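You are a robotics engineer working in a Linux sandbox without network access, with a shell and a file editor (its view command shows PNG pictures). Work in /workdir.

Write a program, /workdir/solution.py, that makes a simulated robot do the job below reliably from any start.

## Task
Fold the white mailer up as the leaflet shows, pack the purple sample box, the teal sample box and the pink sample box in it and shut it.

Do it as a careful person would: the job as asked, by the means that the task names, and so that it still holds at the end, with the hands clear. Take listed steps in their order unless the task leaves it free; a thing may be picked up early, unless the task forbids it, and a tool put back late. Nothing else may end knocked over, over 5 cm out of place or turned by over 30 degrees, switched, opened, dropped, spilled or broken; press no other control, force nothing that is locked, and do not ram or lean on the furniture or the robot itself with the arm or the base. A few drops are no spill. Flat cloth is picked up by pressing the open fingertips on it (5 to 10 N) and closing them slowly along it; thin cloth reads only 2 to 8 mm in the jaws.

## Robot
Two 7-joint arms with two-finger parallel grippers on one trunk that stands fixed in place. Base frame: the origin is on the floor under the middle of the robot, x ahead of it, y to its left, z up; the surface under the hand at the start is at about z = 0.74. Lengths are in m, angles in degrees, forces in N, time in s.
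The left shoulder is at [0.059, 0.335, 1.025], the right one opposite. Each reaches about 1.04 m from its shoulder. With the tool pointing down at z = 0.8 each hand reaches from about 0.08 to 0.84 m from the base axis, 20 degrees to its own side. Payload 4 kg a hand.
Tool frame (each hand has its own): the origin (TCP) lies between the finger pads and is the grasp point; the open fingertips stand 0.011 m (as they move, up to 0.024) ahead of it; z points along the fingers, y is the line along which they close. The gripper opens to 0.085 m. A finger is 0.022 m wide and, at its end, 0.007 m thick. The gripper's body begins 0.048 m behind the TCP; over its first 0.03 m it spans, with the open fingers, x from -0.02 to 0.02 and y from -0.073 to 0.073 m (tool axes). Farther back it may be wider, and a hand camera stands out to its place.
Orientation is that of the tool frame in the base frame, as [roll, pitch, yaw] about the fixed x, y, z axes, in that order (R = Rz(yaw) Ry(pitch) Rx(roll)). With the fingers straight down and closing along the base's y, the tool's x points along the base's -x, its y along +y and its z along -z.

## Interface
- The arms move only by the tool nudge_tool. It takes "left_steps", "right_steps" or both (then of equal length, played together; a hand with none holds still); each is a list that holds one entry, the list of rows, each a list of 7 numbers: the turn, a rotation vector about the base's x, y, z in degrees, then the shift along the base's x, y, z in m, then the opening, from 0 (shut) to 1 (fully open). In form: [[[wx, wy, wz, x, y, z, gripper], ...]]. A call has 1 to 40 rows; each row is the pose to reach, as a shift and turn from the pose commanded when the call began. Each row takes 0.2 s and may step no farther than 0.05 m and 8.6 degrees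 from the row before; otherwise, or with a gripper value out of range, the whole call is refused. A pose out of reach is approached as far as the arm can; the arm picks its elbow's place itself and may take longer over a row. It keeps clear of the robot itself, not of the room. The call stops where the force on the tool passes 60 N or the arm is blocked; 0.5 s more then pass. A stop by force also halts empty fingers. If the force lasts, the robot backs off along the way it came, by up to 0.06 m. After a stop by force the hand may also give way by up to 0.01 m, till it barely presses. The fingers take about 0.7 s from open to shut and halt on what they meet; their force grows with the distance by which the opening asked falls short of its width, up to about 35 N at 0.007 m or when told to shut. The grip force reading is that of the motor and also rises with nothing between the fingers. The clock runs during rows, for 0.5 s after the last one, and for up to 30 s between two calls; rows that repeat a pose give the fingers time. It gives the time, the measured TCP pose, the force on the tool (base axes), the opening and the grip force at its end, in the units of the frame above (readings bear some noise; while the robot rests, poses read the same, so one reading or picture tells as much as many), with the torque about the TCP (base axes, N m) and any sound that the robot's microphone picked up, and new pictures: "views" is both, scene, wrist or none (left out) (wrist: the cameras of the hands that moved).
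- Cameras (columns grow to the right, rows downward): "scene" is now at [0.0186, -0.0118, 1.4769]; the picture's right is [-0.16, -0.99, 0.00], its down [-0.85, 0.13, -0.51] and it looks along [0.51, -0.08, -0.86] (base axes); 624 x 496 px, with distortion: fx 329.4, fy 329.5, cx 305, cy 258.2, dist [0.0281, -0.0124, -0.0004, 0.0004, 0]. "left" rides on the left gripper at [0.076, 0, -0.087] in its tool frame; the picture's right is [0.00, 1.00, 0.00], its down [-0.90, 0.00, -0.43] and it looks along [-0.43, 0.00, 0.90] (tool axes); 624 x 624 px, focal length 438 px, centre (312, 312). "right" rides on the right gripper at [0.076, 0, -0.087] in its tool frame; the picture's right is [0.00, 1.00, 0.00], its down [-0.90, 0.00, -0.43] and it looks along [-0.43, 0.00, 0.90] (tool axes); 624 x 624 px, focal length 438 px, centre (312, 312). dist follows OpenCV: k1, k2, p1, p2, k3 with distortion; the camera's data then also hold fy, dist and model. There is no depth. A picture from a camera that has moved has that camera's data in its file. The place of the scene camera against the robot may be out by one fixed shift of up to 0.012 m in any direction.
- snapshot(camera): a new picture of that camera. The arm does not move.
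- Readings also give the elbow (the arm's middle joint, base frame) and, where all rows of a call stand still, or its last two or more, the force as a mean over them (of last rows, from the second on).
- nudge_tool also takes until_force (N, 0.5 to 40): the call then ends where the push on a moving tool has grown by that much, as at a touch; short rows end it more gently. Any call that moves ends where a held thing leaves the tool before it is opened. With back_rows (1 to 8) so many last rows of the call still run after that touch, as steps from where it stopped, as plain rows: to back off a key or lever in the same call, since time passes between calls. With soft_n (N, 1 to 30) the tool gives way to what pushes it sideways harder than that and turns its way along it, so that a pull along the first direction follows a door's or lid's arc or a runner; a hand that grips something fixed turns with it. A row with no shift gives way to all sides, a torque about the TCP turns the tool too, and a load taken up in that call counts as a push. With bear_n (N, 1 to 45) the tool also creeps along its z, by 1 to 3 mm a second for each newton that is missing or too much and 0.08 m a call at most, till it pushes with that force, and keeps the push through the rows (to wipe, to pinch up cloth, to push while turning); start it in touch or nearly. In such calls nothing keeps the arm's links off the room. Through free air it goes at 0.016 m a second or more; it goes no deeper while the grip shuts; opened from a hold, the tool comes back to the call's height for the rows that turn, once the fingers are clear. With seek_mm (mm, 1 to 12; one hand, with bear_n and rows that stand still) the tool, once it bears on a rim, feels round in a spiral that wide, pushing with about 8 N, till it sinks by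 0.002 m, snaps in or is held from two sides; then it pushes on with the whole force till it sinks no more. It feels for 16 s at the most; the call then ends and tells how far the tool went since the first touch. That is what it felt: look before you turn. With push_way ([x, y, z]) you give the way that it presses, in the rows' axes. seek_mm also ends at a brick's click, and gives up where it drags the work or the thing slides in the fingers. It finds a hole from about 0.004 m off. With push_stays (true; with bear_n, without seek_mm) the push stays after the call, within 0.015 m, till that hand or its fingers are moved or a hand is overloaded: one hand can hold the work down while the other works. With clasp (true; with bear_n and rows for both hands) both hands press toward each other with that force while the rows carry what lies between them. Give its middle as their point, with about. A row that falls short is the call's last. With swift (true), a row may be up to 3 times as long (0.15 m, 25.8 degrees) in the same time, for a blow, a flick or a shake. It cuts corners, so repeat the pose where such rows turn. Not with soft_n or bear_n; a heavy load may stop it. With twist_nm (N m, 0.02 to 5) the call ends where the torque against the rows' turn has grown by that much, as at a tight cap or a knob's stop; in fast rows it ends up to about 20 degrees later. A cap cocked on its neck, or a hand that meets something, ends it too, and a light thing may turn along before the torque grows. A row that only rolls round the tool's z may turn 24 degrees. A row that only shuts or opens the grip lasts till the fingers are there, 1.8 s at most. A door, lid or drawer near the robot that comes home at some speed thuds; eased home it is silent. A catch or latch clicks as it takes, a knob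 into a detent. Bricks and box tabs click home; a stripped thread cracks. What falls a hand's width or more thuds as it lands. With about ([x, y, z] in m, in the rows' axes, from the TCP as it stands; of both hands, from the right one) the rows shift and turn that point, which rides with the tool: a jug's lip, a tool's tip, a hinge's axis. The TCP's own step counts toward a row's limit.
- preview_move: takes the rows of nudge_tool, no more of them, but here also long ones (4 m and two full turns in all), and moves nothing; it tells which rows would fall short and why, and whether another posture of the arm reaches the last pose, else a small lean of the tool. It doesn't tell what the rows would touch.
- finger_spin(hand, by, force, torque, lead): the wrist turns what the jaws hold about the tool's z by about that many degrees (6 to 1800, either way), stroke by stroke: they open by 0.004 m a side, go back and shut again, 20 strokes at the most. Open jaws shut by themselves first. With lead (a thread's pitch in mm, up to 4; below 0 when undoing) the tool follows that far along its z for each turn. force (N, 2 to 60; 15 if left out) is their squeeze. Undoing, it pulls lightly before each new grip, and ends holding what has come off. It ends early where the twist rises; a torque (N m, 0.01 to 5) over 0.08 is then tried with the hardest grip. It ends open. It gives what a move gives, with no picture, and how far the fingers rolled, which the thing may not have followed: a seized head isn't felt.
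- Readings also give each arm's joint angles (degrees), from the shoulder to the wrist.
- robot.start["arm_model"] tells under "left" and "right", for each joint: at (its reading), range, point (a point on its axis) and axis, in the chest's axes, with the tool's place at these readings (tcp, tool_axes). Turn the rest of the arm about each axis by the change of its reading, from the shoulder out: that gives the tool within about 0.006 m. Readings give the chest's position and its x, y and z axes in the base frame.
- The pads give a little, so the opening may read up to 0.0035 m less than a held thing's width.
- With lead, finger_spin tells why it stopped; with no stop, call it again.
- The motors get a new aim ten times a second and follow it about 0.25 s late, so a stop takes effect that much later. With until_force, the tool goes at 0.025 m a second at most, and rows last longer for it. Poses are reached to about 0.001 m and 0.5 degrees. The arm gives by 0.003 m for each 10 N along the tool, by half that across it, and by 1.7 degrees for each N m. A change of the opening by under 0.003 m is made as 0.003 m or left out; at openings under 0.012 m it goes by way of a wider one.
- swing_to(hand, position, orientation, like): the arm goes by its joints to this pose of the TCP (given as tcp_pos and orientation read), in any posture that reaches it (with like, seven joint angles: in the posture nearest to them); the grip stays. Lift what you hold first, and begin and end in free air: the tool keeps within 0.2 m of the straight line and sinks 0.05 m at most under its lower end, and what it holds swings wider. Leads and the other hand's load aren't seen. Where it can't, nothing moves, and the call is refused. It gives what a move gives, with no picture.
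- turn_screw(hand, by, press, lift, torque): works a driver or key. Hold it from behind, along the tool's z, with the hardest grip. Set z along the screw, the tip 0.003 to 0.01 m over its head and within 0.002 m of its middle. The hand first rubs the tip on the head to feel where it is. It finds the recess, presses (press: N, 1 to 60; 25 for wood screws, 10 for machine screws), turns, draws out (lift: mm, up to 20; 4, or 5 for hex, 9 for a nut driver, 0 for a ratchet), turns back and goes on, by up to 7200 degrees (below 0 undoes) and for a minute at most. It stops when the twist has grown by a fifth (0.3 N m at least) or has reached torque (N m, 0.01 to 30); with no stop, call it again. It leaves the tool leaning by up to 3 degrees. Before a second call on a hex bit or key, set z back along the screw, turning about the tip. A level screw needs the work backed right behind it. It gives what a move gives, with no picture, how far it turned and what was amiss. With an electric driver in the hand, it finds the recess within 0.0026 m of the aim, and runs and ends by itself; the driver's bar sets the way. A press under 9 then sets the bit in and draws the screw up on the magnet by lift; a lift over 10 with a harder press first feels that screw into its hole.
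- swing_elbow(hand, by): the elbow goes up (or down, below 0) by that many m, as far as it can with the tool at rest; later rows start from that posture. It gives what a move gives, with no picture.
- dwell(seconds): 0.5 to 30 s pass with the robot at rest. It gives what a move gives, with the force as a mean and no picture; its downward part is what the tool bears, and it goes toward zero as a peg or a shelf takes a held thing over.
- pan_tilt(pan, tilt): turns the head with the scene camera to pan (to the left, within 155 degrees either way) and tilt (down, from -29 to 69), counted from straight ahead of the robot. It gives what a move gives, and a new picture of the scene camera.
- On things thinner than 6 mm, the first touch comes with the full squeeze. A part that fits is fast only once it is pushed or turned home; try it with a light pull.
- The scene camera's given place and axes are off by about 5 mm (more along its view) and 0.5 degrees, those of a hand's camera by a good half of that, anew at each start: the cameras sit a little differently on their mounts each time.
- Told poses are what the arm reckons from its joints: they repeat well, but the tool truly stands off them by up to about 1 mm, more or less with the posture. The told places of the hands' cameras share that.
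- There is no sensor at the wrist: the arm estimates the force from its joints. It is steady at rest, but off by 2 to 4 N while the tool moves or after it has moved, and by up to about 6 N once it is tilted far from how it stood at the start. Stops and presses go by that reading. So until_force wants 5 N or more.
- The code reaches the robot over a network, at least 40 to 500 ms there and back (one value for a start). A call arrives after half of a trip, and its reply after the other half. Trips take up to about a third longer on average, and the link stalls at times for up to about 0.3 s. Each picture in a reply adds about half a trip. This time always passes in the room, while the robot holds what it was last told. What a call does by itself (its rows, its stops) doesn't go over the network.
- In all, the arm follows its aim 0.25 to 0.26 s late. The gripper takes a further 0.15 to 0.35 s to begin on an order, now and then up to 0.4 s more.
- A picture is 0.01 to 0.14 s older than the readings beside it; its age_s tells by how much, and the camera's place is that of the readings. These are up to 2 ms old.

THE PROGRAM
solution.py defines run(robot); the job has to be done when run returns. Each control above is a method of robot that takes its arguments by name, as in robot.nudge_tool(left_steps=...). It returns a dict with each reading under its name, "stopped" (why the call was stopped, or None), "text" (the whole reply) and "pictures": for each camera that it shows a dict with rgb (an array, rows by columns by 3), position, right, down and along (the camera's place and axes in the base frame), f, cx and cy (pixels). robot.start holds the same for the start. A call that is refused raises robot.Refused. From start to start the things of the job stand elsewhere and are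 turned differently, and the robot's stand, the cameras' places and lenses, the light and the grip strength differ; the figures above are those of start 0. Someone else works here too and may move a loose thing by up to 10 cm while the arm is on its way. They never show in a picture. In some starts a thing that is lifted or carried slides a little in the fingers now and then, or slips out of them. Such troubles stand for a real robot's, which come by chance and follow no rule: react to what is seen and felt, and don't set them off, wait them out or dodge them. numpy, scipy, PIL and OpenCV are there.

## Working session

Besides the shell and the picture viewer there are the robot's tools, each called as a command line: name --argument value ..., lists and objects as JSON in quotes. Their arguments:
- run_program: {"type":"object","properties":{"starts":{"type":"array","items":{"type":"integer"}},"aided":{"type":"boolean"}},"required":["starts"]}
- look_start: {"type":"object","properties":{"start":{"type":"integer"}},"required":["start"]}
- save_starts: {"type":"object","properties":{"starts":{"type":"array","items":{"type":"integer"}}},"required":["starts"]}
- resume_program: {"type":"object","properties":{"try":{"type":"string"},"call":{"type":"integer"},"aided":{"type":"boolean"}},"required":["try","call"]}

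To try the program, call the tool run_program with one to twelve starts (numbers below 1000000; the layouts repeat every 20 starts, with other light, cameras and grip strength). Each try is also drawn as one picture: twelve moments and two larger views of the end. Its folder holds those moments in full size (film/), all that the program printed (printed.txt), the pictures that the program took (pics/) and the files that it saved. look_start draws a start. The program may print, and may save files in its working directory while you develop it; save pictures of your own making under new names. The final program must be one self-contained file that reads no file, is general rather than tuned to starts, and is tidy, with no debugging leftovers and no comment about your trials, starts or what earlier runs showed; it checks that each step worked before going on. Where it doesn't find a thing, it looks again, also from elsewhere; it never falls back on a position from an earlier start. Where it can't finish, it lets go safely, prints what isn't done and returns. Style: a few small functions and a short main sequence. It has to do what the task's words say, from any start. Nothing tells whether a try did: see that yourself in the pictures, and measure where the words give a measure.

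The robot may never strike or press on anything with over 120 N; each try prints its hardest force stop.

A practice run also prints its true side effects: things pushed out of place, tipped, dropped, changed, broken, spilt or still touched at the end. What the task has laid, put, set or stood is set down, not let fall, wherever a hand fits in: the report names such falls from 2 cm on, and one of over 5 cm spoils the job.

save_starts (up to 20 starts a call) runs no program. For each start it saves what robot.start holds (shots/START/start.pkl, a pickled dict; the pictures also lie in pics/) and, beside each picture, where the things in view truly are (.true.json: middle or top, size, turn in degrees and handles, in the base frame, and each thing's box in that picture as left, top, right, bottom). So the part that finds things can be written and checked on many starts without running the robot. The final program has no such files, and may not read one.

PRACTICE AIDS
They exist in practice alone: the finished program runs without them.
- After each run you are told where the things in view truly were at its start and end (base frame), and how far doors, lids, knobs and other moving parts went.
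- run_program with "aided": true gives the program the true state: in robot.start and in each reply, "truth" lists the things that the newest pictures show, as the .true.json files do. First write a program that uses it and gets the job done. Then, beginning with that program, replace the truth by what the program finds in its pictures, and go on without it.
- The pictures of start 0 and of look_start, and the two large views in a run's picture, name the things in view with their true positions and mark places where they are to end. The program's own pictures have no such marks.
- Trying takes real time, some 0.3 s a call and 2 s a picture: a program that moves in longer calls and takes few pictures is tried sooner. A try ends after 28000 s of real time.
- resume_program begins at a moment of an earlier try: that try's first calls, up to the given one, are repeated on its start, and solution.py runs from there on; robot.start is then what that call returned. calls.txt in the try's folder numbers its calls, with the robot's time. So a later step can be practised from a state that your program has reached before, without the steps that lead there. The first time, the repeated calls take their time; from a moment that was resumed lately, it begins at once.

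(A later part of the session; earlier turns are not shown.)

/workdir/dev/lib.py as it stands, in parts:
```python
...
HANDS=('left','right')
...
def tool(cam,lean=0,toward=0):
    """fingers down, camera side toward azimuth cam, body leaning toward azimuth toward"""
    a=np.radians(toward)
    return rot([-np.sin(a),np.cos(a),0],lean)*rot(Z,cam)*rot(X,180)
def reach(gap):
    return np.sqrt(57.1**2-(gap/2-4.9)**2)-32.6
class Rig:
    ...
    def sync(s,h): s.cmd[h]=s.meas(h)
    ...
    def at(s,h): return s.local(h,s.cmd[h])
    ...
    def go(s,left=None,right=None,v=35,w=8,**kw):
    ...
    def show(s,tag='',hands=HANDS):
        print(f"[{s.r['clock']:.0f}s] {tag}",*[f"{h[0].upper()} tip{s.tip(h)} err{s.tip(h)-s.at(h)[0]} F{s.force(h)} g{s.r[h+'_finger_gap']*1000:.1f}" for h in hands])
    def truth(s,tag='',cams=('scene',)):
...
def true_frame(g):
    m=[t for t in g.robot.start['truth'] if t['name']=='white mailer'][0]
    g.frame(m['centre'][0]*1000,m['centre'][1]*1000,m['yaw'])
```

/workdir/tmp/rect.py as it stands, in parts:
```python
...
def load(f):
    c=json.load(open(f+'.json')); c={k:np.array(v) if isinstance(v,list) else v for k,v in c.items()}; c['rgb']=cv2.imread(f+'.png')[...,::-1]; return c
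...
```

View /workdir/tmp/a.png

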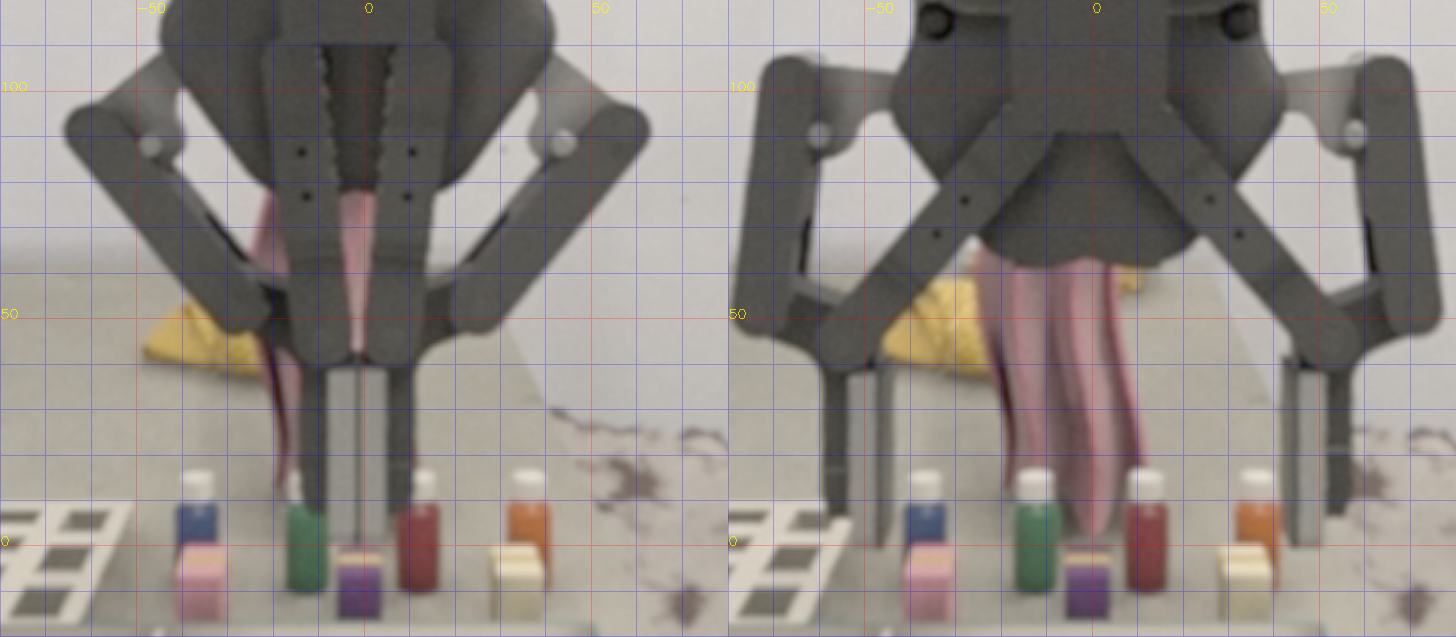

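run_program --starts '[0]' --aided true

```text
start 0: the program ran to its end; ended at 35 s after 34 calls; force stops 0; side effects: mailer is still touched; picture: runs/004_start0/film.png
truly, at the start (base frame, m): white mailer middle [0.348, -0.003, 0.741], turned -114.0 degrees; purple sample box middle [0.557, 0.227, 0.748], turned -35.0 degrees; white mailer inside top [0.352, -0.005, 0.743], turned -114.0 degrees; teal sample box middle [0.587, 0.12, 0.748], turned 122.0 degrees; pink sample box middle [0.464, -0.257, 0.748], turned -82.0 degrees; white mailer right lid wing middle [0.466, -0.167, 0.741], turned to 0.0 degrees (shut 90.0, open 0.0); white mailer left inner wall middle [0.426, 0.169, 0.741], turned to 0.0 degrees (shut 90.0, open 0.0); white mailer tuck flap middle [0.583, -0.109, 0.741], turned to -0.0 degrees (shut 90.0, open 0.0); white mailer lid middle [0.507, -0.075, 0.741], turned to -0.0 degrees (shut 90.0, open 0.0); white mailer left wall top middle [0.412, 0.138, 0.741], turned to 0.0 degrees (shut 90.0, open 0.0); white mailer right back ear middle [0.382, -0.139, 0.741], turned to 0.0 degrees (shut 90.0, open 0.0); white mailer left back ear middle [0.472, 0.061, 0.741], turned to 0.0 degrees (shut 90.0, open 0.0); white mailer left outer wall middle [0.398, 0.106, 0.741], turned to -0.0 degrees (shut 90.0, open 0.0); white mailer back wall middle [0.429, -0.04, 0.741], turned to -0.0 degrees (shut 90.0, open 0.0); white mailer left lid wing middle [0.549, 0.016, 0.741], turned to 0.0 degrees (shut 90.0, open 0.0); white mailer left front ear middle [0.314, 0.132, 0.741], turned to -0.0 degrees (shut 90.0, open 0.0)
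truly, at the end (base frame, m): white mailer middle [0.349, -0.004, 0.741], turned -114.0 degrees; purple sample box middle [0.557, 0.227, 0.748], turned -35.0 degrees; teal sample box middle [0.587, 0.12, 0.748], turned 122.0 degrees; pink sample box middle [0.464, -0.257, 0.748], turned -82.0 degrees; white mailer left outer wall middle [0.398, 0.106, 0.741], turned to 0.0 degrees (shut 90.0, open 0.0); white mailer back wall middle [0.43, -0.039, 0.741], turned to 0.0 degrees (shut 90.0, open 0.0); white mailer front wall middle [0.269, 0.031, 0.742], turned to 0.7 degrees (shut 90.0, open 0.0); white mailer right front ear middle [0.226, -0.07, 0.742], turned to 0.0 degrees (shut 90.0, open 0.0); white mailer left back ear middle [0.473, 0.062, 0.742], turned to 0.0 degrees (shut 90.0, open 0.0); white mailer left wall top middle [0.412, 0.138, 0.742], turned to -0.0 degrees (shut 90.0, open 0.0); white mailer left front ear middle [0.314, 0.132, 0.742], turned to 0.0 degrees (shut 90.0, open 0.0); white mailer left inner wall middle [0.426, 0.169, 0.742], turned to -0.0 degrees (shut 90.0, open 0.0); white mailer right outer wall middle [0.301, -0.114, 0.742], turned to 0.0 degrees (shut 90.0, open 0.0); white mailer lid middle [0.509, -0.074, 0.742], turned to -0.0 degrees (shut 90.0, open 0.0); white mailer right back ear middle [0.384, -0.139, 0.742], turned to 0.0 degrees (shut 90.0, open 0.0); white mailer left lid wing middle [0.55, 0.017, 0.742], turned to 0.0 degrees (shut 90.0, open 0.0)
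truly, parts that move: white mailer right lid wing turns from 90 (shut) to 0 (open) degrees: 0 at the start, 0 to 0 on the way, 0 at the end; white mailer left inner wall turns from 90 (shut) to 0 (open) degrees: 0 at the start, 0 to 0 on the way, -0 at the end; white mailer tuck flap turns from 90 (shut) to 0 (open) degrees: -0 at the start, -0 to -0 on the way, -0 at the end; white mailer lid turns from 90 (shut) to 0 (open) degrees: -0 at the start, -0 to -0 on the way, -0 at the end; white mailer left wall top turns from 90 (shut) to 0 (open) degrees: 0 at the start, 0 to 0 on the way, -0 at the end; white mailer right back ear turns from 90 (shut) to 0 (open) degrees: 0 at the start, 0 to 0 on the way, 0 at the end; white mailer left back ear turns from 90 (shut) to 0 (open) degrees: 0 at the start, 0 to 0 on the way, 0 at the end; white mailer left outer wall turns from 90 (shut) to 0 (open) degrees: -0 at the start, -0 to -0 on the way, 0 at the end
-132.3   -0.3] err[-0.8 -0.3 -0.8] F[ 0.2  2.6 -0.2] g0.0
[17s] y-130 L tip[-29.8  19.5   6.9] err[ 0.2 -0.5  4.9] F[-1.7  0.2 12.2] g0.0 R tip[  43.7 -130.6   -0.4] err[-1.3 -0.6 -0.9] F[-0.3  3.1 -0.5] g0.0
[18s] y-128 L tip[-29.8  19.5   6.9] err[ 0.2 -0.5  4.9] F[-1.6  0.3 12.2] g0.0 R tip[  44.4 -128.6   -0.5] err[-0.6 -0.6 -1. ] F[-0.   2.1 -1.2] g0.0
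[19s] y-127 L tip[-29.8  19.5   6.9] err[ 0.2 -0.5  4.9] F[-1.7  0.2 12.2] g0.0 R tip[  44.3 -128.1   -0.4] err[-0.7 -1.1 -0.9] F[ 0.5  0.9 -1.2] g0.0
[20s] y-126 L tip[-29.8  19.5   6.9] err[ 0.2 -0.5  4.9] F[-1.7  0.3 12.2] g0.0 R tip[  44.4 -127.5   -0.3] err[-0.6 -1.5 -0.8] F[ 0.9 -0.3 -1.4] g0.0
[21s] y-125 L tip[-30.   19.9   6.8] err[-0.  -0.1  4.8] F[-1.6  1.1 12.3] g0.0 R tip[  44.5 -126.7   -0.3] err[-0.5 -1.7 -0.8] F[ 1.4 -0.6 -1.6] g0.0
  T pushed [0.5 1.3 1. ] -114.0 0 
[22s] y-124.5 R tip[  44.7 -125.9    3.9] err[-0.3 -1.4 -1.1] F[ 1.2 -1.8 -0.8] g0.0
  T  [0.5 1.3 1. ] -114.0 0 FW=4
[24s] y-123 R tip[  44.2 -123.3    8.7] err[-0.8 -0.3 -1.3] F[0.1 0.3 0.9] g0.0
  T  [0.5 1.3 1. ] -114.0 0 FW=1
[26s] y-120 R tip[  44.7 -120.5   14.2] err[-0.3 -0.5 -0.8] F[-0.3  0.6 -0.3] g0.0
  T  [0.5 1.3 1. ] -114.0 0 FW=1
[28s] y-110 R tip[  44.7 -110.6   21.3] err[-0.3 -0.6 -0.7] F[-1.2  2.4 -2. ] g0.0
  T  [0.5 1.3 1. ] -114.0 0 FW=1
[30s] y-95 R tip[ 44.2 -95.9  28.9] err[-0.8 -0.9 -1.1] F[-1.4 -0.3 -1.6] g0.0
  T  [0.5 1.3 1. ] -114.0 0 FW=1
[32s] y-80 R tip[ 44.7 -81.3  33.8] err[-0.3 -1.3 -1.2] F[ 0.5  0.2 -0.5] g0.0
  T  [0.5 1.3 1. ] -114.0 0 FW=1
[33s] y-68 R tip[ 44.5 -68.8  34.1] err[-0.5 -0.8 -0.9] F[-0.7  1.3 -0.3] g0.0
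  T  [0.5 1.3 1. ] -114.0 0 FW=1
  T released [0.5 1.3 1. ] -114.0 0 FW=1
clock: 34.8
left_tcp_pos: [0.3806, 0.0264, 0.7688]
left_orientation: [-176.0, 25.6, 90.0]
left_wrist_force: [2.2, 0.5, 12.1]
left_ft_torque: [0.05, 0.28, -0.03]
left_finger_gap: 0.0
left_finger_force: 25.1
left_joint angles: [-14.0, 105.8, -108.6, 117.8, 96.5, 87.6, 171.0]
left_elbow: [0.451, 0.4411, 0.9159]
right_tcp_pos: [0.2058, 0.0119, 0.798]
right_orientation: [179.8, 0.0, 81.1]
right_wrist_force: [2.2, 0.9, 0.8]
right_ft_torque: [-0.08, 0.11, 0.21]
right_finger_gap: 0.0
right_finger_force: 25.6
right_joint angles: [44.4, 36.1, -31.4, 118.9, 33.8, 33.9, -18.6]
right_elbow: [0.2399, -0.163, 1.367]
right joints allow a turn about the tool's z of: [230.0, -230.0]
chest position: [0.0, 0.0002, 1.0248]
chest axes: [[1.0, 0.0, 0.0002], [0.0, 1.0, 0.0], [-0.0002, 0.0, 1.0]]
head pan, tilt: [-9.0, 59.2]
```

```bash
cd /workdir; head -14 runs/004_start0/printed.txt
```

```text
   ! left hand out of reach, approached as far as the arm can: row 13 (row 13: joint 6, 7 at its end (1 is at the shoulder); short by 0.012 m and 10.0 degrees)
   ! left hand out of reach, approached as far as the arm can: row 2 (row 2: joint 6, 7 at its end (1 is at the shoulder); short by 0.03 m and 1.0 degrees)
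[8s] pre L tip[-29.5  19.5  11.9] err[ 0.5 -0.5 -0.1] F[-1.2  2.9  0.4] g0.0 R tip[  44.3 -140.4    5.3] err[-0.7 -0.4 -0.7] F[ 0.   2.1 -0.2] g0.0
[9s] z8 L tip[-29.8  19.8  10.6] err[ 0.2 -0.2 -0.4] F[-1.8  2.7  0.6] g0.0 R tip[  43.9 -140.4    4.5] err[-1.1 -0.4 -0.5] F[ 0.1  2.5 -1.1] g0.0
[10s] z6 L tip[-29.8  19.8   8.5] err[ 0.2 -0.2 -0.5] F[-1.4  2.   1.3] g0.0 R tip[  43.8 -140.4    2.5] err[-1.2 -0.4 -0.5] F[1.1 3.2 0.3] g0.0
[11s] z4 L tip[-29.9  19.5   7.2] err[ 0.1 -0.5  0.2] F[-1.   2.1  3.1] g0.0 R tip[  44.1 -140.3    0.3] err[-0.9 -0.3 -0.7] F[0.7 1.9 0.9] g0.0
[12s] z2 L tip[-29.9  19.5   7. ] err[ 0.1 -0.5  2. ] F[-1.   1.7  6. ] g0.0 R tip[  43.6 -140.1   -0.3] err[-1.4 -0.1  0.7] F[-1.5  2.1  3.3] g0.0
[13s] z0 L tip[-29.9  19.5   6.9] err[ 0.1 -0.5  3.9] F[-1.8  0.7 10.1] g0.0 R tip[  43.7 -140.1   -0.3] err[-1.3 -0.1  1.7] F[-0.3  1.8  5.5] g0.0
[14s] z-1 L tip[-29.9  19.5   6.8] err[ 0.1 -0.5  4.8] F[-1.8  0.2 12.2] g0.0 R tip[  43.7 -140.1   -0.3] err[-1.3 -0.1  1.7] F[-0.3  2.1  5.7] g0.0
  T held [0. 0. 1.] -114.0 0 
[15s] up L tip[-29.8  19.5   6.9] err[ 0.2 -0.5  4.9] F[-1.7  0.2 12.2] g0.0 R tip[  43.8 -140.3   -0.3] err[-1.2 -0.3 -0.8] F[-1.   1.5  1. ] g0.0
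[16s] y-132 L tip[-29.8  19.5   6.9] err[ 0.2 -0.5  4.9] F[-1.9  0.  12.4] g0.0 R tip[  44.2 -132.3   -0.3] err[-0.8 -0.3 -0.8] F[ 0.2  2.6 -0.2] g0.0
[17s] y-130 L tip[-29.8  19.5   6.9] err[ 0.2 -0.5  4.9] F[-1.7  0.2 12.2] g0.0 R tip[  43.7 -130.6   -0.4] err[-1.3 -0.6 -0.9] F[-0.3  3.1 -0.5] g0.0
[18s] y-128 L tip[-29.8  19.5   6.9] err[ 0.2 -0.5  4.9] F[-1.6  0.3 12.2] g0.0 R tip[  44.4 -128.6   -0.5] err[-0.6 -0.6 -1. ] F[-0.   2.1 -1.2] g0.0
```

View /workdir/runs/004_start0/film.png

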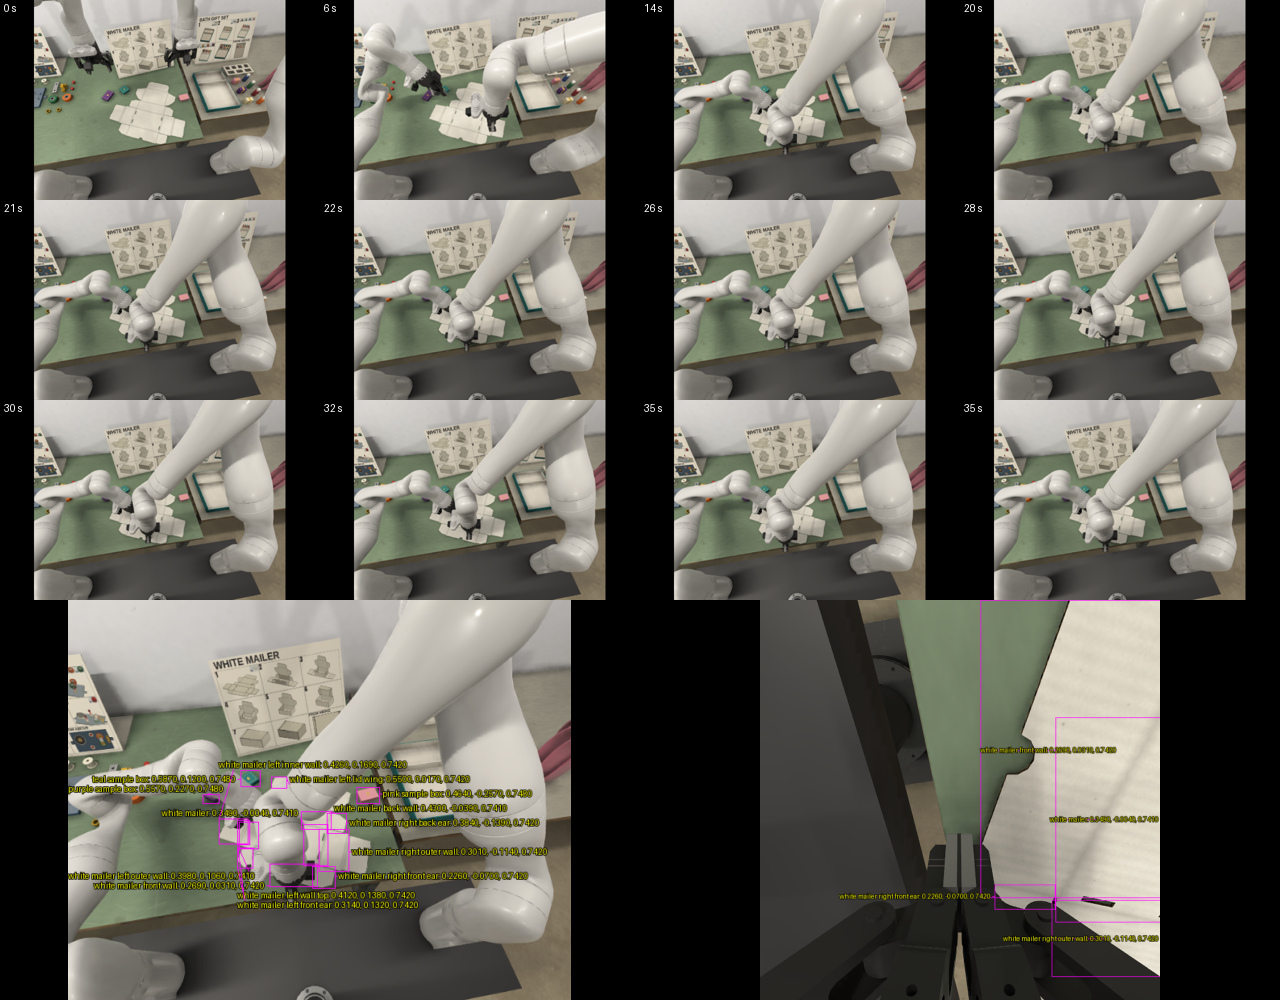

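```bash
cd /workdir; cat > dev/e3.py <<'EOF'
def fw(phi,r,x,off):
    # fingertip edge at radius r, angle phi about the front hinge
    a=np.radians(phi); return [x,-56.5-r*np.cos(a)-off,1.5+r*np.sin(a)]
def run(robot):
    g=Rig(robot); true_frame(g)
    HL=tool(0,40,180); WR=tool(0)
    g.go(left=[([-150,0,200],tool(-60),85)],right=[([200,-100,200],tool(-60),0)])
    g.go(left=[([-20,0,100],HL),([-20,0,30],)],right=[([45,-140,120],WR),([45,-140,15],)])
    g.sync('left'); g.sync('right')
    g.go(left=[([-20,0,14],HL)],right=[([45,-135,6],WR)]); g.show('pre')
    g.go(left=[[-20,0,2]],right=[[45,-135,0]],v=4); g.show('hold')
    for y in (-129,-127,-126,-125,-124,-123):
        g.go(right=[[45,y,0]]); g.show(f'y{y}')
    g.truth('pushed')
    g.go(right=[np.array(fw(p,59.5,45,7))-[0,0,1.5] for p in range(3,31,3)],v=5); g.show('30'); g.truth()
    g.go(right=[np.array(fw(p,59.5,45,7))-[0,0,1.5] for p in range(33,46,3)],v=5); g.show('45'); g.truth()
    g.go(right=[[45,-135,60]]); g.truth('released')
    robot.dwell(seconds=10); g.truth('10s')
    print(g.r['text'])
EOF
dev/mk dev/e3.py
```

```text
(no output)
```

run_program --starts '[19]' --aided true

```text
start 19: the program ran to its end; ended at 29 s after 19 calls; force stops 0; side effects: none; picture: runs/005_start19/film.png
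truly, at the start (base frame, m): white mailer middle [0.503, 0.064, 0.741], turned -90.0 degrees; purple sample box middle [0.577, 0.346, 0.748], turned -86.0 degrees; white mailer inside top [0.507, 0.064, 0.743], turned -90.0 degrees; teal sample box middle [0.703, 0.358, 0.748], turned 169.0 degrees; pink sample box middle [0.738, -0.131, 0.748], turned 98.0 degrees; white mailer right front ear middle [0.415, -0.045, 0.741], turned to -0.0 degrees (shut 90.0, open 0.0); white mailer right outer wall middle [0.502, -0.056, 0.741], turned to -0.0 degrees (shut 90.0, open 0.0); white mailer right wall top middle [0.501, -0.091, 0.741], turned to 0.0 degrees (shut 90.0, open 0.0); white mailer right inner wall middle [0.501, -0.125, 0.741], turned to 0.0 degrees (shut 90.0, open 0.0); white mailer front wall middle [0.415, 0.065, 0.741], turned to 0.0 degrees (shut 90.0, open 0.0); white mailer right back ear middle [0.588, -0.046, 0.741], turned to 0.0 degrees (shut 90.0, open 0.0); roller bush middle [0.65, 0.57, 0.745], turned -90.0 degrees; white mailer back wall middle [0.591, 0.064, 0.741], turned to -0.0 degrees (shut 90.0, open 0.0); pinch roller middle [0.73, 0.53, 0.751], turned -90.0 degrees; roller bush middle [0.65, 0.63, 0.745], turned -90.0 degrees; white mailer left inner wall middle [0.504, 0.253, 0.741], turned to 0.0 degrees (shut 90.0, open 0.0)
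truly, at the end (base frame, m): white mailer middle [0.503, 0.064, 0.741], turned -90.0 degrees; purple sample box middle [0.577, 0.346, 0.748], turned -86.0 degrees; teal sample box middle [0.703, 0.358, 0.748], turned 169.0 degrees; pink sample box middle [0.738, -0.131, 0.748], turned 98.0 degrees; white mailer left outer wall middle [0.504, 0.184, 0.741], turned to -0.0 degrees (shut 90.0, open 0.0); white mailer left inner wall middle [0.504, 0.253, 0.741], turned to 0.0 degrees (shut 90.0, open 0.0); white mailer left front ear middle [0.417, 0.175, 0.741], turned to -0.0 degrees (shut 90.0, open 0.0); white mailer left back ear middle [0.59, 0.174, 0.741], turned to 0.0 degrees (shut 90.0, open 0.0); white mailer front wall middle [0.415, 0.065, 0.741], turned to 0.0 degrees (shut 90.0, open 0.0); white mailer back wall middle [0.591, 0.064, 0.741], turned to -0.0 degrees (shut 90.0, open 0.0); white mailer right front ear middle [0.415, -0.045, 0.741], turned to -0.0 degrees (shut 90.0, open 0.0); white mailer left lid wing middle [0.678, 0.163, 0.741], turned to 0.0 degrees (shut 90.0, open 0.0); white mailer right wall top middle [0.501, -0.091, 0.741], turned to 0.0 degrees (shut 90.0, open 0.0); white mailer right outer wall middle [0.502, -0.056, 0.741], turned to -0.0 degrees (shut 90.0, open 0.0); white mailer right inner wall middle [0.501, -0.125, 0.741], turned to 0.0 degrees (shut 90.0, open 0.0); white mailer lid middle [0.677, 0.063, 0.741], turned to -0.0 degrees (shut 90.0, open 0.0)
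truly, parts that move: white mailer right front ear turns from 90 (shut) to 0 (open) degrees: -0 at the start, -0 to -0 on the way, -0 at the end; white mailer right outer wall turns from 90 (shut) to 0 (open) degrees: -0 at the start, -0 to -0 on the way, -0 at the end; white mailer right wall top turns from 90 (shut) to 0 (open) degrees: 0 at the start, 0 to 0 on the way, 0 at the end; white mailer right inner wall turns from 90 (shut) to 0 (open) degrees: 0 at the start, 0 to 0 on the way, 0 at the end; white mailer front wall turns from 90 (shut) to 0 (open) degrees: 0 at the start, 0 to 0 on the way, 0 at the end; white mailer right back ear turns from 90 (shut) to 0 (open) degrees: 0 at the start, 0 to 0 on the way, 0 at the end; white mailer back wall turns from 90 (shut) to 0 (open) degrees: -0 at the start, -0 to -0 on the way, -0 at the end; white mailer left inner wall turns from 90 (shut) to 0 (open) degrees: 0 at the start, 0 to 0 on the way, 0 at the end
.7] g85.1 R tip[ 144.1 -114.1  155.6] err[ 99.1  20.9 149.6] F[-0.2  0.4  1.8] g0.0
[6s] hold L tip[-125.3   -1.1  167.1] err[-105.3   -1.1  165.1] F[-2. -1.  0.] g85.1 R tip[ 144.9 -113.5  149.2] err[ 99.9  21.5 149.2] F[-0.3 -1.6  1.6] g0.0
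[7s] y-129 L tip[-125.4   -1.   167.1] err[-105.4   -1.   165.1] F[-1.9 -0.9  0. ] g85.1 R tip[ 144.7 -107.8  149.5] err[ 99.7  21.2 149.5] F[-0.9  0.4 -0.5] g0.0
[8s] y-127 L tip[-125.4   -1.   167.1] err[-105.4   -1.   165.1] F[-1.8 -0.9  0. ] g85.1 R tip[ 144.3 -106.   149.4] err[ 99.3  21.  149.4] F[-1.7  0.4  0.1] g0.0
[9s] y-126 L tip[-125.4   -1.   167.1] err[-105.4   -1.   165.1] F[-2.  -0.9 -0.1] g85.1 R tip[ 144.5 -104.7  149.4] err[ 99.5  21.3 149.4] F[-1.1  1.  -0.7] g0.0
[10s] y-125 L tip[-125.3   -1.   167.1] err[-105.3   -1.   165.1] F[-2.3 -0.7 -0.3] g85.1 R tip[ 143.9 -103.9  149.3] err[ 98.9  21.1 149.3] F[-0.4  0.3 -0.6] g0.0
[10s] y-124 L tip[-125.4   -1.   167.1] err[-105.4   -1.   165.1] F[-1.8 -1.  -0.1] g85.1 R tip[ 145.  -102.8  149.6] err[100.   21.2 149.6] F[-0.3 -0.5 -0.8] g0.0
[11s] y-123 L tip[-125.4   -1.   167.1] err[-105.4   -1.   165.1] F[-2.  -1.1 -0.2] g85.1 R tip[ 144.9 -101.8  149.4] err[ 99.9  21.2 149.4] F[-1.8 -1.   0.4] g0.0
  T pushed [0. 0. 1.] -90.0 0 
[14s] 30 L tip[-125.4   -1.   167.1] err[-105.4   -1.   165.1] F[-1.9 -1.  -0.2] g85.1 R tip[144.8 -93.1 179.4] err[ 99.8  21.9 149.7] F[-1.7  0.1 -0.5] g0.0
  T  [0. 0. 1.] -90.0 0 
[16s] 45 L tip[-125.4   -1.   167.2] err[-105.4   -1.   165.2] F[-2.  -0.9  0. ] g85.1 R tip[144.2 -84.4 191.4] err[ 99.2  21.1 149.3] F[-4.2 -0.7 -0.5] g0.0
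  T  [0. 0. 1.] -90.0 0 
  T released [0. 0. 1.] -90.0 0 
  T 10s [0. 0. 1.] -90.0 0 
clock: 17.4
left_tcp_pos: [0.5026, 0.1907, 0.9174]
left_orientation: [-176.5, -7.3, -139.0]
left_wrist_force: [-1.7, 1.9, -0.4]
left_ft_torque: [-0.26, -0.25, 0.03]
left_finger_gap: 0.0851
left_finger_force: 0.0
left_joint angles: [53.6, 74.0, 109.7, 94.8, -74.5, 115.0, -175.4]
left_elbow: [0.3121, 0.0121, 1.1349]
right_tcp_pos: [0.3896, -0.0814, 0.9738]
right_orientation: [-179.9, 0.1, -128.5]
right_wrist_force: [1.0, 2.0, -1.2]
right_ft_torque: [-0.33, 0.12, -0.1]
right_finger_gap: 0.0
right_finger_force: 21.9
right_joint angles: [-4.6, 31.8, -63.9, 97.1, 30.2, 70.3, 165.0]
right_elbow: [0.2751, -0.3561, 1.3861]
right joints allow a turn about the tool's z of: [40.0, -50.0]
chest position: [0.0001, 0.0001, 1.0248]
chest axes: [[1.0, 0.0, 0.0], [0.0, 1.0, 0.0], [0.0, 0.0, 1.0]]
head pan, tilt: [9.8, 51.9]
```

```bash
cd /workdir; d=$(ls -d runs/* | tail -1); head -20 $d/printed.txt
```

```text
   ! left hand out of reach, approached as far as the arm can: row 2 (row 2: joint 6, 7 at its end (1 is at the shoulder); short by 0.005 m and 2.0 degrees)
   ! left hand out of reach, approached as far as the arm can: row 1 (row 1: joint 6, 7 at its end (1 is at the shoulder); short by 0.023 m and 7.0 degrees)
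[5s] pre L tip[-124.8   -0.6  179.2] err[-104.8   -0.6  165.2] F[-0.8 -0.2 -0.7] g85.1 R tip[ 144.1 -114.1  155.6] err[ 99.1  20.9 149.6] F[-0.2  0.4  1.8] g0.0
[6s] hold L tip[-125.3   -1.1  167.1] err[-105.3   -1.1  165.1] F[-2. -1.  0.] g85.1 R tip[ 144.9 -113.5  149.2] err[ 99.9  21.5 149.2] F[-0.3 -1.6  1.6] g0.0
[7s] y-129 L tip[-125.4   -1.   167.1] err[-105.4   -1.   165.1] F[-1.9 -0.9  0. ] g85.1 R tip[ 144.7 -107.8  149.5] err[ 99.7  21.2 149.5] F[-0.9  0.4 -0.5] g0.0
[8s] y-127 L tip[-125.4   -1.   167.1] err[-105.4   -1.   165.1] F[-1.8 -0.9  0. ] g85.1 R tip[ 144.3 -106.   149.4] err[ 99.3  21.  149.4] F[-1.7  0.4  0.1] g0.0
[9s] y-126 L tip[-125.4   -1.   167.1] err[-105.4   -1.   165.1] F[-2.  -0.9 -0.1] g85.1 R tip[ 144.5 -104.7  149.4] err[ 99.5  21.3 149.4] F[-1.1  1.  -0.7] g0.0
[10s] y-125 L tip[-125.3   -1.   167.1] err[-105.3   -1.   165.1] F[-2.3 -0.7 -0.3] g85.1 R tip[ 143.9 -103.9  149.3] err[ 98.9  21.1 149.3] F[-0.4  0.3 -0.6] g0.0
[10s] y-124 L tip[-125.4   -1.   167.1] err[-105.4   -1.   165.1] F[-1.8 -1.  -0.1] g85.1 R tip[ 145.  -102.8  149.6] err[100.   21.2 149.6] F[-0.3 -0.5 -0.8] g0.0
[11s] y-123 L tip[-125.4   -1.   167.1] err[-105.4   -1.   165.1] F[-2.  -1.1 -0.2] g85.1 R tip[ 144.9 -101.8  149.4] err[ 99.9  21.2 149.4] F[-1.8 -1.   0.4] g0.0
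  T pushed [0. 0. 1.] -90.0 0 
[14s] 30 L tip[-125.4   -1.   167.1] err[-105.4   -1.   165.1] F[-1.9 -1.  -0.2] g85.1 R tip[144.8 -93.1 179.4] err[ 99.8  21.9 149.7] F[-1.7  0.1 -0.5] g0.0
  T  [0. 0. 1.] -90.0 0 
[16s] 45 L tip[-125.4   -1.   167.2] err[-105.4   -1.   165.2] F[-2.  -0.9  0. ] g85.1 R tip[144.2 -84.4 191.4] err[ 99.2  21.1 149.3] F[-4.2 -0.7 -0.5] g0.0
  T  [0. 0. 1.] -90.0 0 
  T released [0. 0. 1.] -90.0 0 
  T 10s [0. 0. 1.] -90.0 0 
clock: 17.4
left_tcp_pos: [0.5026, 0.1907, 0.9174]
left_orientation: [-176.5, -7.3, -139.0]
```

```bash
cd /workdir; python3 -c "
import pickle, numpy as np
for i in range(20):
    s=pickle.load(open(f'shots/{i}/start.pkl','rb'))
    print(i, np.round(s['left_joint angles']).astype(int), np.round(s['left_orientation']), np.round(s['right_joint angles']).astype(int), np.round(s['right_orientation']),s['chest position'])
"
cat > dev/kin.py <<'EOF'
import numpy as np, pickle
from scipy.spatial.transform import Rotation as Rot
def rodr(a,t):
    K=np.array([[0,-a[2],a[1]],[a[2],0,-a[0]],[-a[1],a[0],0]]); return np.eye(3)+np.sin(t)*K+(1-np.cos(t))*K@K
class Arm:
    def __init__(s,start,h):
        m=start['arm_model'][h]; c=np.array(start['chest position'])*1000
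        s.at=np.array(m['at']); s.rng=np.array(m['range']); s.pt=np.array(m['point'])*1000+c
        s.ax=np.array(m['axis']); s.ax/=np.linalg.norm(s.ax,axis=1)[:,None]; s.tcp=np.array(m['tcp'])*1000+c; s.R=np.array(m['tool_axes']).T
    def fk(s,q):
        R=np.eye(3); t=np.zeros(3); P=[];A=[]
        for i in range(7):
            P.append(R@s.pt[i]+t); A.append(R@s.ax[i])
            Ri=rodr(s.ax[i],np.radians(q[i]-s.at[i])); t=t+R@(s.pt[i]-Ri@s.pt[i]); R=R@Ri
        return R@s.tcp+t,R@s.R,np.array(P),np.array(A)
if __name__=='__main__':
    np.set_printoptions(precision=2,suppress=True)
    s=pickle.load(open('shots/0/start.pkl','rb')); s2=pickle.load(open('shots/19/start.pkl','rb'))
    for h in ('left','right'):
        a=Arm(s,h); p,R,P,A=a.fk(np.zeros(7)); print(p,R,P,A,sep='\n'); print(a.fk(s2[h+'_joint angles'])[0],s2[h+'_tcp_pos'])
EOF
python3 dev/kin.py
```

```text
0 [ -6  30 -39  81  19  76 146] [180.  -0. 180.] [-14  32 -50  84  25  75 142] [ 180.    0. -180.] [0.0001, 0.0002, 1.0248]
1 [ -8  35 -49  80  27  77 138] [180.   0. 180.] [-17  30 -52  84  24  78 144] [-180.    0. -180.] [0.0001, 0.0001, 1.0247]
2 [-33  34 -61  90  30  74 148] [ 180.    0. -180.] [ -3  31 -39  78  20  78 144] [ 180.    0. -180.] [-0.0001, 0.0001, 1.0246]
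3 [-13  21 -36  81  12  82 157] [-180.    0.  180.] [ -8  31 -46  78  22  80 143] [ 180.    0. -180.] [0.0001, 0.0, 1.0248]
4 [-12  24 -38  81  15  80 153] [180.   0. 180.] [  5  22 -35  84  13  78 140] [180.   0. 180.] [0.0001, 0.0001, 1.0247]
5 [-13  26 -39  89  17  71 151] [-180.    0. -180.] [-18  32 -55  84  26  78 142] [-180.    0.  180.] [-0.0, 0.0002, 1.0247]
6 [-14  33 -51  85  26  74 140] [-180.    0. -180.] [-39  34 -80  86  34  88 140] [180.   0. 180.] [-0.0, -0.0, 1.0247]
7 [120 -47  68  96  44 102 130] [ 180.    0. -180.] [ 43  19  -2  80   1  80 134] [-180.    0.  180.] [-0.0001, 0.0, 1.0249]
8 [ -6  31 -38  84  19  72 145] [180.   0. 180.] [-34  37 -78  87  36  85 135] [180.   0. 180.] [0.0001, 0.0001, 1.0248]
9 [-34  28 -65  89  26  80 146] [ 180.   -0. -180.] [  0  32 -36  80  19  74 143] [-180.    0.  180.] [0.0001, 0.0001, 1.0248]
10 [  3  13 -24  88   5  80 153] [180.   0. 180.] [ -7  30 -45  75  21  83 144] [180.   0. 180.] [-0.0001, 0.0001, 1.0247]
11 [ -3  32 -41  74  20  82 143] [-180.    0. -180.] [-38  40 -82  93  40  83 133] [ 180.    0. -180.] [0.0002, -0.0001, 1.0249]
12 [  13   27   44   87  -19   74 -146] [-180.   -0. -180.] [ 51  24   2  71  -1  85 131] [ 180.    0. -180.] [0.0001, 0.0001, 1.0248]
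13 [-34  30 -54  89  25  74 158] [180.   0. 180.] [  5  34 -34  72  18  80 142] [ 180.    0. -180.] [0.0001, 0.0, 1.0248]
14 [-19  30 -50  91  24  70 145] [-180.   -0. -180.] [ 13  23 -28  78  10  82 140] [-180.    0.  180.] [0.0001, -0.0, 1.0247]
15 [  32   30   70   86  -28   84 -142] [ 180.    0. -180.] [ 47  24   1  89   0  67 134] [-180.    0. -180.] [0.0, -0.0, 1.0249]
16 [  34   26   63   84  -23   84 -150] [ 180.    0. -180.] [  0  33 -40  74  20  81 142] [ 180.    0. -180.] [0.0, 0.0, 1.0248]
17 [  15   21   50   80  -16   86 -146] [-180.    0.  180.] [ 15  23 -25  78   9  81 140] [180.   0. 180.] [-0.0001, -0.0001, 1.0249]
18 [-35  27 -64  91  24  78 149] [180.   0. 180.] [ 21  28 -22  81  10  74 136] [-180.    0.  180.] [0.0001, 0.0001, 1.0249]
19 [  12   34   48   80  -25   77 -143] [180.   0. 180.] [ 26  29 -16  81   8  72 137] [-180.    0. -180.] [0.0001, 0.0001, 1.0248]
[  60.15  328.93 2069.5 ]
[[-1. -0.  0.]
 [ 0. -1. -0.]
 [ 0. -0.  1.]]
[[  60.1   330.2   896.4 ]
 [  60.07  335.53 1024.8 ]
 [  60.07  341.91 1235.19]
 [  60.03  335.54 1445.58]
 [  60.05  329.18 1654.02]
 [  60.03  329.02 1760.  ]
 [  60.1   328.86 1927.4 ]]
[[ 0.  0. -1.]
 [ 0.  1.  0.]
 [ 0. -0.  1.]
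 [ 0.  1.  0.]
 [-0. -0.  1.]
 [ 0.  1.  0.]
 [ 0. -0.  1.]]
[546.98 467.1  987.13] [0.5468, 0.4673, 0.9874]
[  60.05 -328.34 2069.41]
[[-1.  0. -0.]
 [-0. -1. -0.]
 [-0. -0.  1.]]
[[  60.1  -329.8   896.4 ]
 [  60.1  -335.16 1024.8 ]
 [  60.12 -341.51 1235.18]
 [  60.09 -335.15 1445.57]
 [  60.06 -328.8  1654.03]
 [  60.09 -328.55 1759.91]
 [  60.05 -328.37 1927.41]]
[[ 0.  0.  1.]
 [-0.  1.  0.]
 [-0. -0. -1.]
 [-0.  1. -0.]
 [-0.  0. -1.]
 [-0.  1. -0.]
 [ 0.  0. -1.]]
[458.13 -40.46 988.59] [0.4581, -0.0413, 0.9888]
```

```bash
cd /workdir; cat >> dev/lib.py <<'EOF'
def rodr(a,t):
    K=np.array([[0,-a[2],a[1]],[a[2],0,-a[0]],[-a[1],a[0],0]]); return np.eye(3)+np.sin(t)*K+(1-np.cos(t))*K@K
class Arm:
    def __init__(s,m,c):
        c=np.array(c)*1000
        s.at=np.array(m['at']); s.rng=np.array(m['range']); s.pt=np.array(m['point'])*1000+c
        s.ax=np.array(m['axis']); s.ax/=np.linalg.norm(s.ax,axis=1)[:,None]; s.tcp=np.array(m['tcp'])*1000+c; s.R=np.array(m['tool_axes']).T
    def fk(s,q):
        R=np.eye(3); t=np.zeros(3); P=[];A=[]
        for i in range(7):
            P.append(R@s.pt[i]+t); A.append(R@s.ax[i])
            Ri=rodr(s.ax[i],np.radians(q[i]-s.at[i])); t=t+R@(s.pt[i]-Ri@s.pt[i]); R=R@Ri
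        return R@s.tcp+t,R@s.R,np.array(P),np.array(A)
    def ik(s,p,R,j3=-25):
        q=np.array([0,30,j3,85,15,70,0.])
        for it in range(60):
            p0,R0,P,A=s.fk(q)
            e=np.r_[(p-p0)/300,(R*Rot.from_matrix(R0).inv()).as_rotvec()]
            J=np.vstack([np.cross(A,p0-P).T/300,A.T])[:,[0,1,3,4,5,6]]
            d=np.degrees(np.linalg.solve(J.T@J+1e-3*np.eye(6),J.T@e))
            q[[0,1,3,4,5,6]]+=d*min(1,15/max(1e-9,abs(d).max()))
            if abs(d).max()<0.05: break
        q[6]=(q[6]+180)%360-180
        return q
import pickle as _pk
ARM_MODEL=__ARMS__
def swing(g,h,tip,R,j3=-25):
    arm=Arm(ARM_MODEL[h],[0,0,1.0248]); Rb=g.F*R
    p=g.o+g.F.apply(tip)-Rb.apply(Z)*reach(g.gap[h])
    q=arm.ik(p,Rb,j3)
    g.r=g.robot.swing_to(hand=h,position=list(map(float,p/1000)),orientation=list(map(float,Rb.as_euler('xyz',degrees=True))),like=list(map(float,q)))
    g.sync(h); print(f"[{g.r['clock']:.0f}s] swing",h,q.round(),np.round(g.r[h+'_joint angles']),g.r['stopped'])
def joints(g): print('   q',*[np.round(g.r[h+'_joint angles']).astype(int) for h in HANDS],*[np.round(g.r[h+'_elbow'],2).tolist() for h in HANDS])
EOF
python3 - <<'EOF'
import pickle
s=pickle.load(open('/workdir/shots/0/start.pkl','rb'))
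t=open('/workdir/dev/lib.py').read().replace('__ARMS__',repr(s['arm_model'])).replace('import pickle as _pk\n','')
open('/workdir/dev/lib.py','w').write(t)
EOF
python3 - <<'EOF'
t=open('/workdir/dev/e3.py').read()
t=t.replace("    g.go(left=[([-150,0,200],tool(-60),85)],right=[([200,-100,200],tool(-60),0)])\n","    swing(g,'left',[-150,0,200],HL); swing(g,'right',[200,-100,200],WR)\n")
t=t.replace("right=[([45,-140,120],WR)","right=[([45,-140,120],WR,0)").replace("    print(g.r['text'])\n","    joints(g)\n")
open('/workdir/dev/e3.py','w').write(t)
EOF
dev/mk dev/e3.py
```

```text
(no output)
```

run_program --starts '[19]' --aided true

```text
start 19: the program ran to its end; ended at 55 s after 20 calls; force stops 0; side effects: mailer is still touched; picture: runs/006_start19/film.png
truly, at the start (base frame, m): white mailer middle [0.503, 0.064, 0.741], turned -90.0 degrees; purple sample box middle [0.577, 0.346, 0.748], turned -86.0 degrees; white mailer inside top [0.507, 0.064, 0.743], turned -90.0 degrees; teal sample box middle [0.703, 0.358, 0.748], turned 169.0 degrees; pink sample box middle [0.738, -0.131, 0.748], turned 98.0 degrees; white mailer right front ear middle [0.415, -0.045, 0.741], turned to -0.0 degrees (shut 90.0, open 0.0); white mailer right outer wall middle [0.502, -0.056, 0.741], turned to -0.0 degrees (shut 90.0, open 0.0); white mailer right wall top middle [0.501, -0.091, 0.741], turned to 0.0 degrees (shut 90.0, open 0.0); white mailer right inner wall middle [0.501, -0.125, 0.741], turned to 0.0 degrees (shut 90.0, open 0.0); white mailer front wall middle [0.415, 0.065, 0.741], turned to 0.0 degrees (shut 90.0, open 0.0); white mailer right back ear middle [0.588, -0.046, 0.741], turned to 0.0 degrees (shut 90.0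, open 0.0); roller bush middle [0.65, 0.57, 0.745], turned -90.0 degrees; white mailer back wall middle [0.591, 0.064, 0.741], turned to -0.0 degrees (shut 90.0, open 0.0); pinch roller middle [0.73, 0.53, 0.751], turned -90.0 degrees; roller bush middle [0.65, 0.63, 0.745], turned -90.0 degrees; white mailer left inner wall middle [0.504, 0.253, 0.741], turned to 0.0 degrees (shut 90.0, open 0.0)
truly, at the end (base frame, m): white mailer middle [0.503, 0.064, 0.741], turned -90.0 degrees; purple sample box middle [0.577, 0.346, 0.748], turned -86.0 degrees; white mailer inside top [0.507, 0.064, 0.743], turned -90.0 degrees; teal sample box middle [0.703, 0.358, 0.748], turned 169.0 degrees; pink sample box middle [0.738, -0.131, 0.748], turned 98.0 degrees; white mailer back wall middle [0.591, 0.063, 0.741], turned to 0.0 degrees (shut 90.0, open 0.0); white mailer front wall middle [0.415, 0.065, 0.741], turned to 0.0 degrees (shut 90.0, open 0.0); white mailer left outer wall middle [0.504, 0.184, 0.742], turned to 0.0 degrees (shut 90.0, open 0.0); white mailer right front ear middle [0.416, -0.045, 0.742], turned to 0.0 degrees (shut 90.0, open 0.0); white mailer left front ear middle [0.417, 0.175, 0.742], turned to 0.0 degrees (shut 90.0, open 0.0); white mailer left wall top middle [0.504, 0.219, 0.742], turned to -0.0 degrees (shut 90.0, open 0.0); white mailer right outer wall middle [0.502, -0.056, 0.741], turned to 0.0 degrees (shut 90.0, open 0.0); white mailer right back ear middle [0.589, -0.046, 0.742], turned to 0.0 degrees (shut 90.0, open 0.0); white mailer left inner wall middle [0.504, 0.253, 0.742], turned to -0.0 degrees (shut 90.0, open 0.0); white mailer lid middle [0.678, 0.063, 0.742], turned to -0.0 degrees (shut 90.0, open 0.0); white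 mailer right wall top middle [0.502, -0.091, 0.742], turned to -0.0 degrees (shut 90.0, open 0.0)
truly, parts that move: white mailer right front ear turns from 90 (shut) to 0 (open) degrees: -0 at the start, -0 to -0 on the way, 0 at the end; white mailer right outer wall turns from 90 (shut) to 0 (open) degrees: -0 at the start, -0 to -0 on the way, 0 at the end; white mailer right wall top turns from 90 (shut) to 0 (open) degrees: 0 at the start, 0 to 0 on the way, -0 at the end; white mailer right inner wall turns from 90 (shut) to 0 (open) degrees: 0 at the start, 0 to 0 on the way, 0 at the end; white mailer front wall turns from 90 (shut) to 0 (open) degrees: 0 at the start, 0 to 0 on the way, 0 at the end; white mailer right back ear turns from 90 (shut) to 0 (open) degrees: 0 at the start, 0 to 0 on the way, 0 at the end; white mailer back wall turns from 90 (shut) to 0 (open) degrees: -0 at the start, -0 to -0 on the way, 0 at the end; white mailer left inner wall turns from 90 (shut) to 0 (open) degrees: 0 at the start, 0 to 0 on the way, -0 at the end
[14s] swing left [-28.  33. -25.  99. -31.  59. 115.] [-29.  33. -27.  99. -30.  59. 114.] None
[28s] swing right [  10.   20.  -25.  104.   10.   59. -129.] [  12.   19.  -22.  104.    8.   59. -127.] None
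[31s] pre L tip[-19.5  -0.1  14.7] err[ 0.5 -0.1  0.7] F[-1.3 -0.6 -1.2] g85.1 R tip[  45.  -134.9    5.9] err[ 0.   0.1 -0.1] F[-2.8  1.   1.9] g0.0
[32s] hold L tip[-19.8   0.4   9.6] err[0.2 0.4 7.6] F[-2.  -2.6 13.6] g85.6 R tip[  45.4 -135.4   -0.2] err[ 0.4 -0.4 -0.2] F[-1.9  1.7 -0.2] g0.0
[33s] y-129 L tip[-19.8   0.4   9.6] err[0.2 0.4 7.6] F[-2.1 -2.8 13.4] g85.6 R tip[  44.7 -129.2    0.7] err[-0.3 -0.2  0.7] F[ 0.1 -0.6  0.5] g0.0
[34s] y-127 L tip[-19.8   0.4   9.6] err[0.2 0.4 7.6] F[-1.8 -2.6 13.1] g85.6 R tip[  45.5 -126.8   -0.2] err[ 0.5  0.2 -0.2] F[ 0.5 -0.   0.8] g0.0
[35s] y-126 L tip[-19.8   0.4   9.6] err[0.2 0.4 7.6] F[-1.9 -2.5 13.3] g85.6 R tip[  45.2 -126.     0.1] err[0.2 0.  0.1] F[-0.9 -0.5  1.1] g0.0
[36s] y-125 L tip[-19.8   0.4   9.6] err[0.2 0.4 7.6] F[-2.  -2.6 13.4] g85.6 R tip[  45.  -125.8    0.1] err[ 0.  -0.8  0.1] F[-0.7 -1.4  1.9] g0.0
[37s] y-124 L tip[-19.8   0.4   9.6] err[0.2 0.4 7.6] F[-1.8 -2.5 13.4] g85.6 R tip[  45.1 -125.6    0.1] err[ 0.1 -1.6  0.1] F[-0.2 -3.5  2.4] g0.0
[38s] y-123 L tip[-19.8   0.4   9.6] err[0.2 0.4 7.6] F[-1.9 -2.4 13.1] g85.6 R tip[  45.2 -125.6    0. ] err[ 0.2 -2.6  0. ] F[-0.1 -3.8  2.5] g0.0
  T pushed [0. 0. 1.] -90.0 0 
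[41s] 30 L tip[-19.7   0.8   9.5] err[0.3 0.8 7.5] F[-2.1 -1.4 13.7] g85.6 R tip[  45.3 -114.8   30.4] err[0.3 0.3 0.7] F[-0.8  0.7 -0.6] g0.0
  T  [0. 0. 1.] -90.0 0 
[43s] 45 L tip[-19.7   0.8   9.5] err[0.3 0.8 7.5] F[-1.9 -1.5 13.7] g85.6 R tip[  45.2 -105.6   42.5] err[0.2 0.  0.4] F[ 0.4 -1.2  1.1] g0.0
  T  [0. 0. 1.] -90.0 0 
  T released [0. 0. 1.] -90.0 0 
  T 10s [0. 0. 1.] -90.0 0 
   q [-16  57 -32 106 -38  23 122] [  36   38  -19  100   17   44 -153] [0.4, 0.43, 1.26] [0.27, -0.18, 1.36]
```

```bash
cd /workdir; d=$(ls -d runs/* | tail -1); head -8 $d/printed.txt
```

```text
[14s] swing left [-28.  33. -25.  99. -31.  59. 115.] [-29.  33. -27.  99. -30.  59. 114.] None
[28s] swing right [  10.   20.  -25.  104.   10.   59. -129.] [  12.   19.  -22.  104.    8.   59. -127.] None
[31s] pre L tip[-19.5  -0.1  14.7] err[ 0.5 -0.1  0.7] F[-1.3 -0.6 -1.2] g85.1 R tip[  45.  -134.9    5.9] err[ 0.   0.1 -0.1] F[-2.8  1.   1.9] g0.0
[32s] hold L tip[-19.8   0.4   9.6] err[0.2 0.4 7.6] F[-2.  -2.6 13.6] g85.6 R tip[  45.4 -135.4   -0.2] err[ 0.4 -0.4 -0.2] F[-1.9  1.7 -0.2] g0.0
[33s] y-129 L tip[-19.8   0.4   9.6] err[0.2 0.4 7.6] F[-2.1 -2.8 13.4] g85.6 R tip[  44.7 -129.2    0.7] err[-0.3 -0.2  0.7] F[ 0.1 -0.6  0.5] g0.0
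[34s] y-127 L tip[-19.8   0.4   9.6] err[0.2 0.4 7.6] F[-1.8 -2.6 13.1] g85.6 R tip[  45.5 -126.8   -0.2] err[ 0.5  0.2 -0.2] F[ 0.5 -0.   0.8] g0.0
[35s] y-126 L tip[-19.8   0.4   9.6] err[0.2 0.4 7.6] F[-1.9 -2.5 13.3] g85.6 R tip[  45.2 -126.     0.1] err[0.2 0.  0.1] F[-0.9 -0.5  1.1] g0.0
[36s] y-125 L tip[-19.8   0.4   9.6] err[0.2 0.4 7.6] F[-2.  -2.6 13.4] g85.6 R tip[  45.  -125.8    0.1] err[ 0.  -0.8  0.1] F[-0.7 -1.4  1.9] g0.0
```

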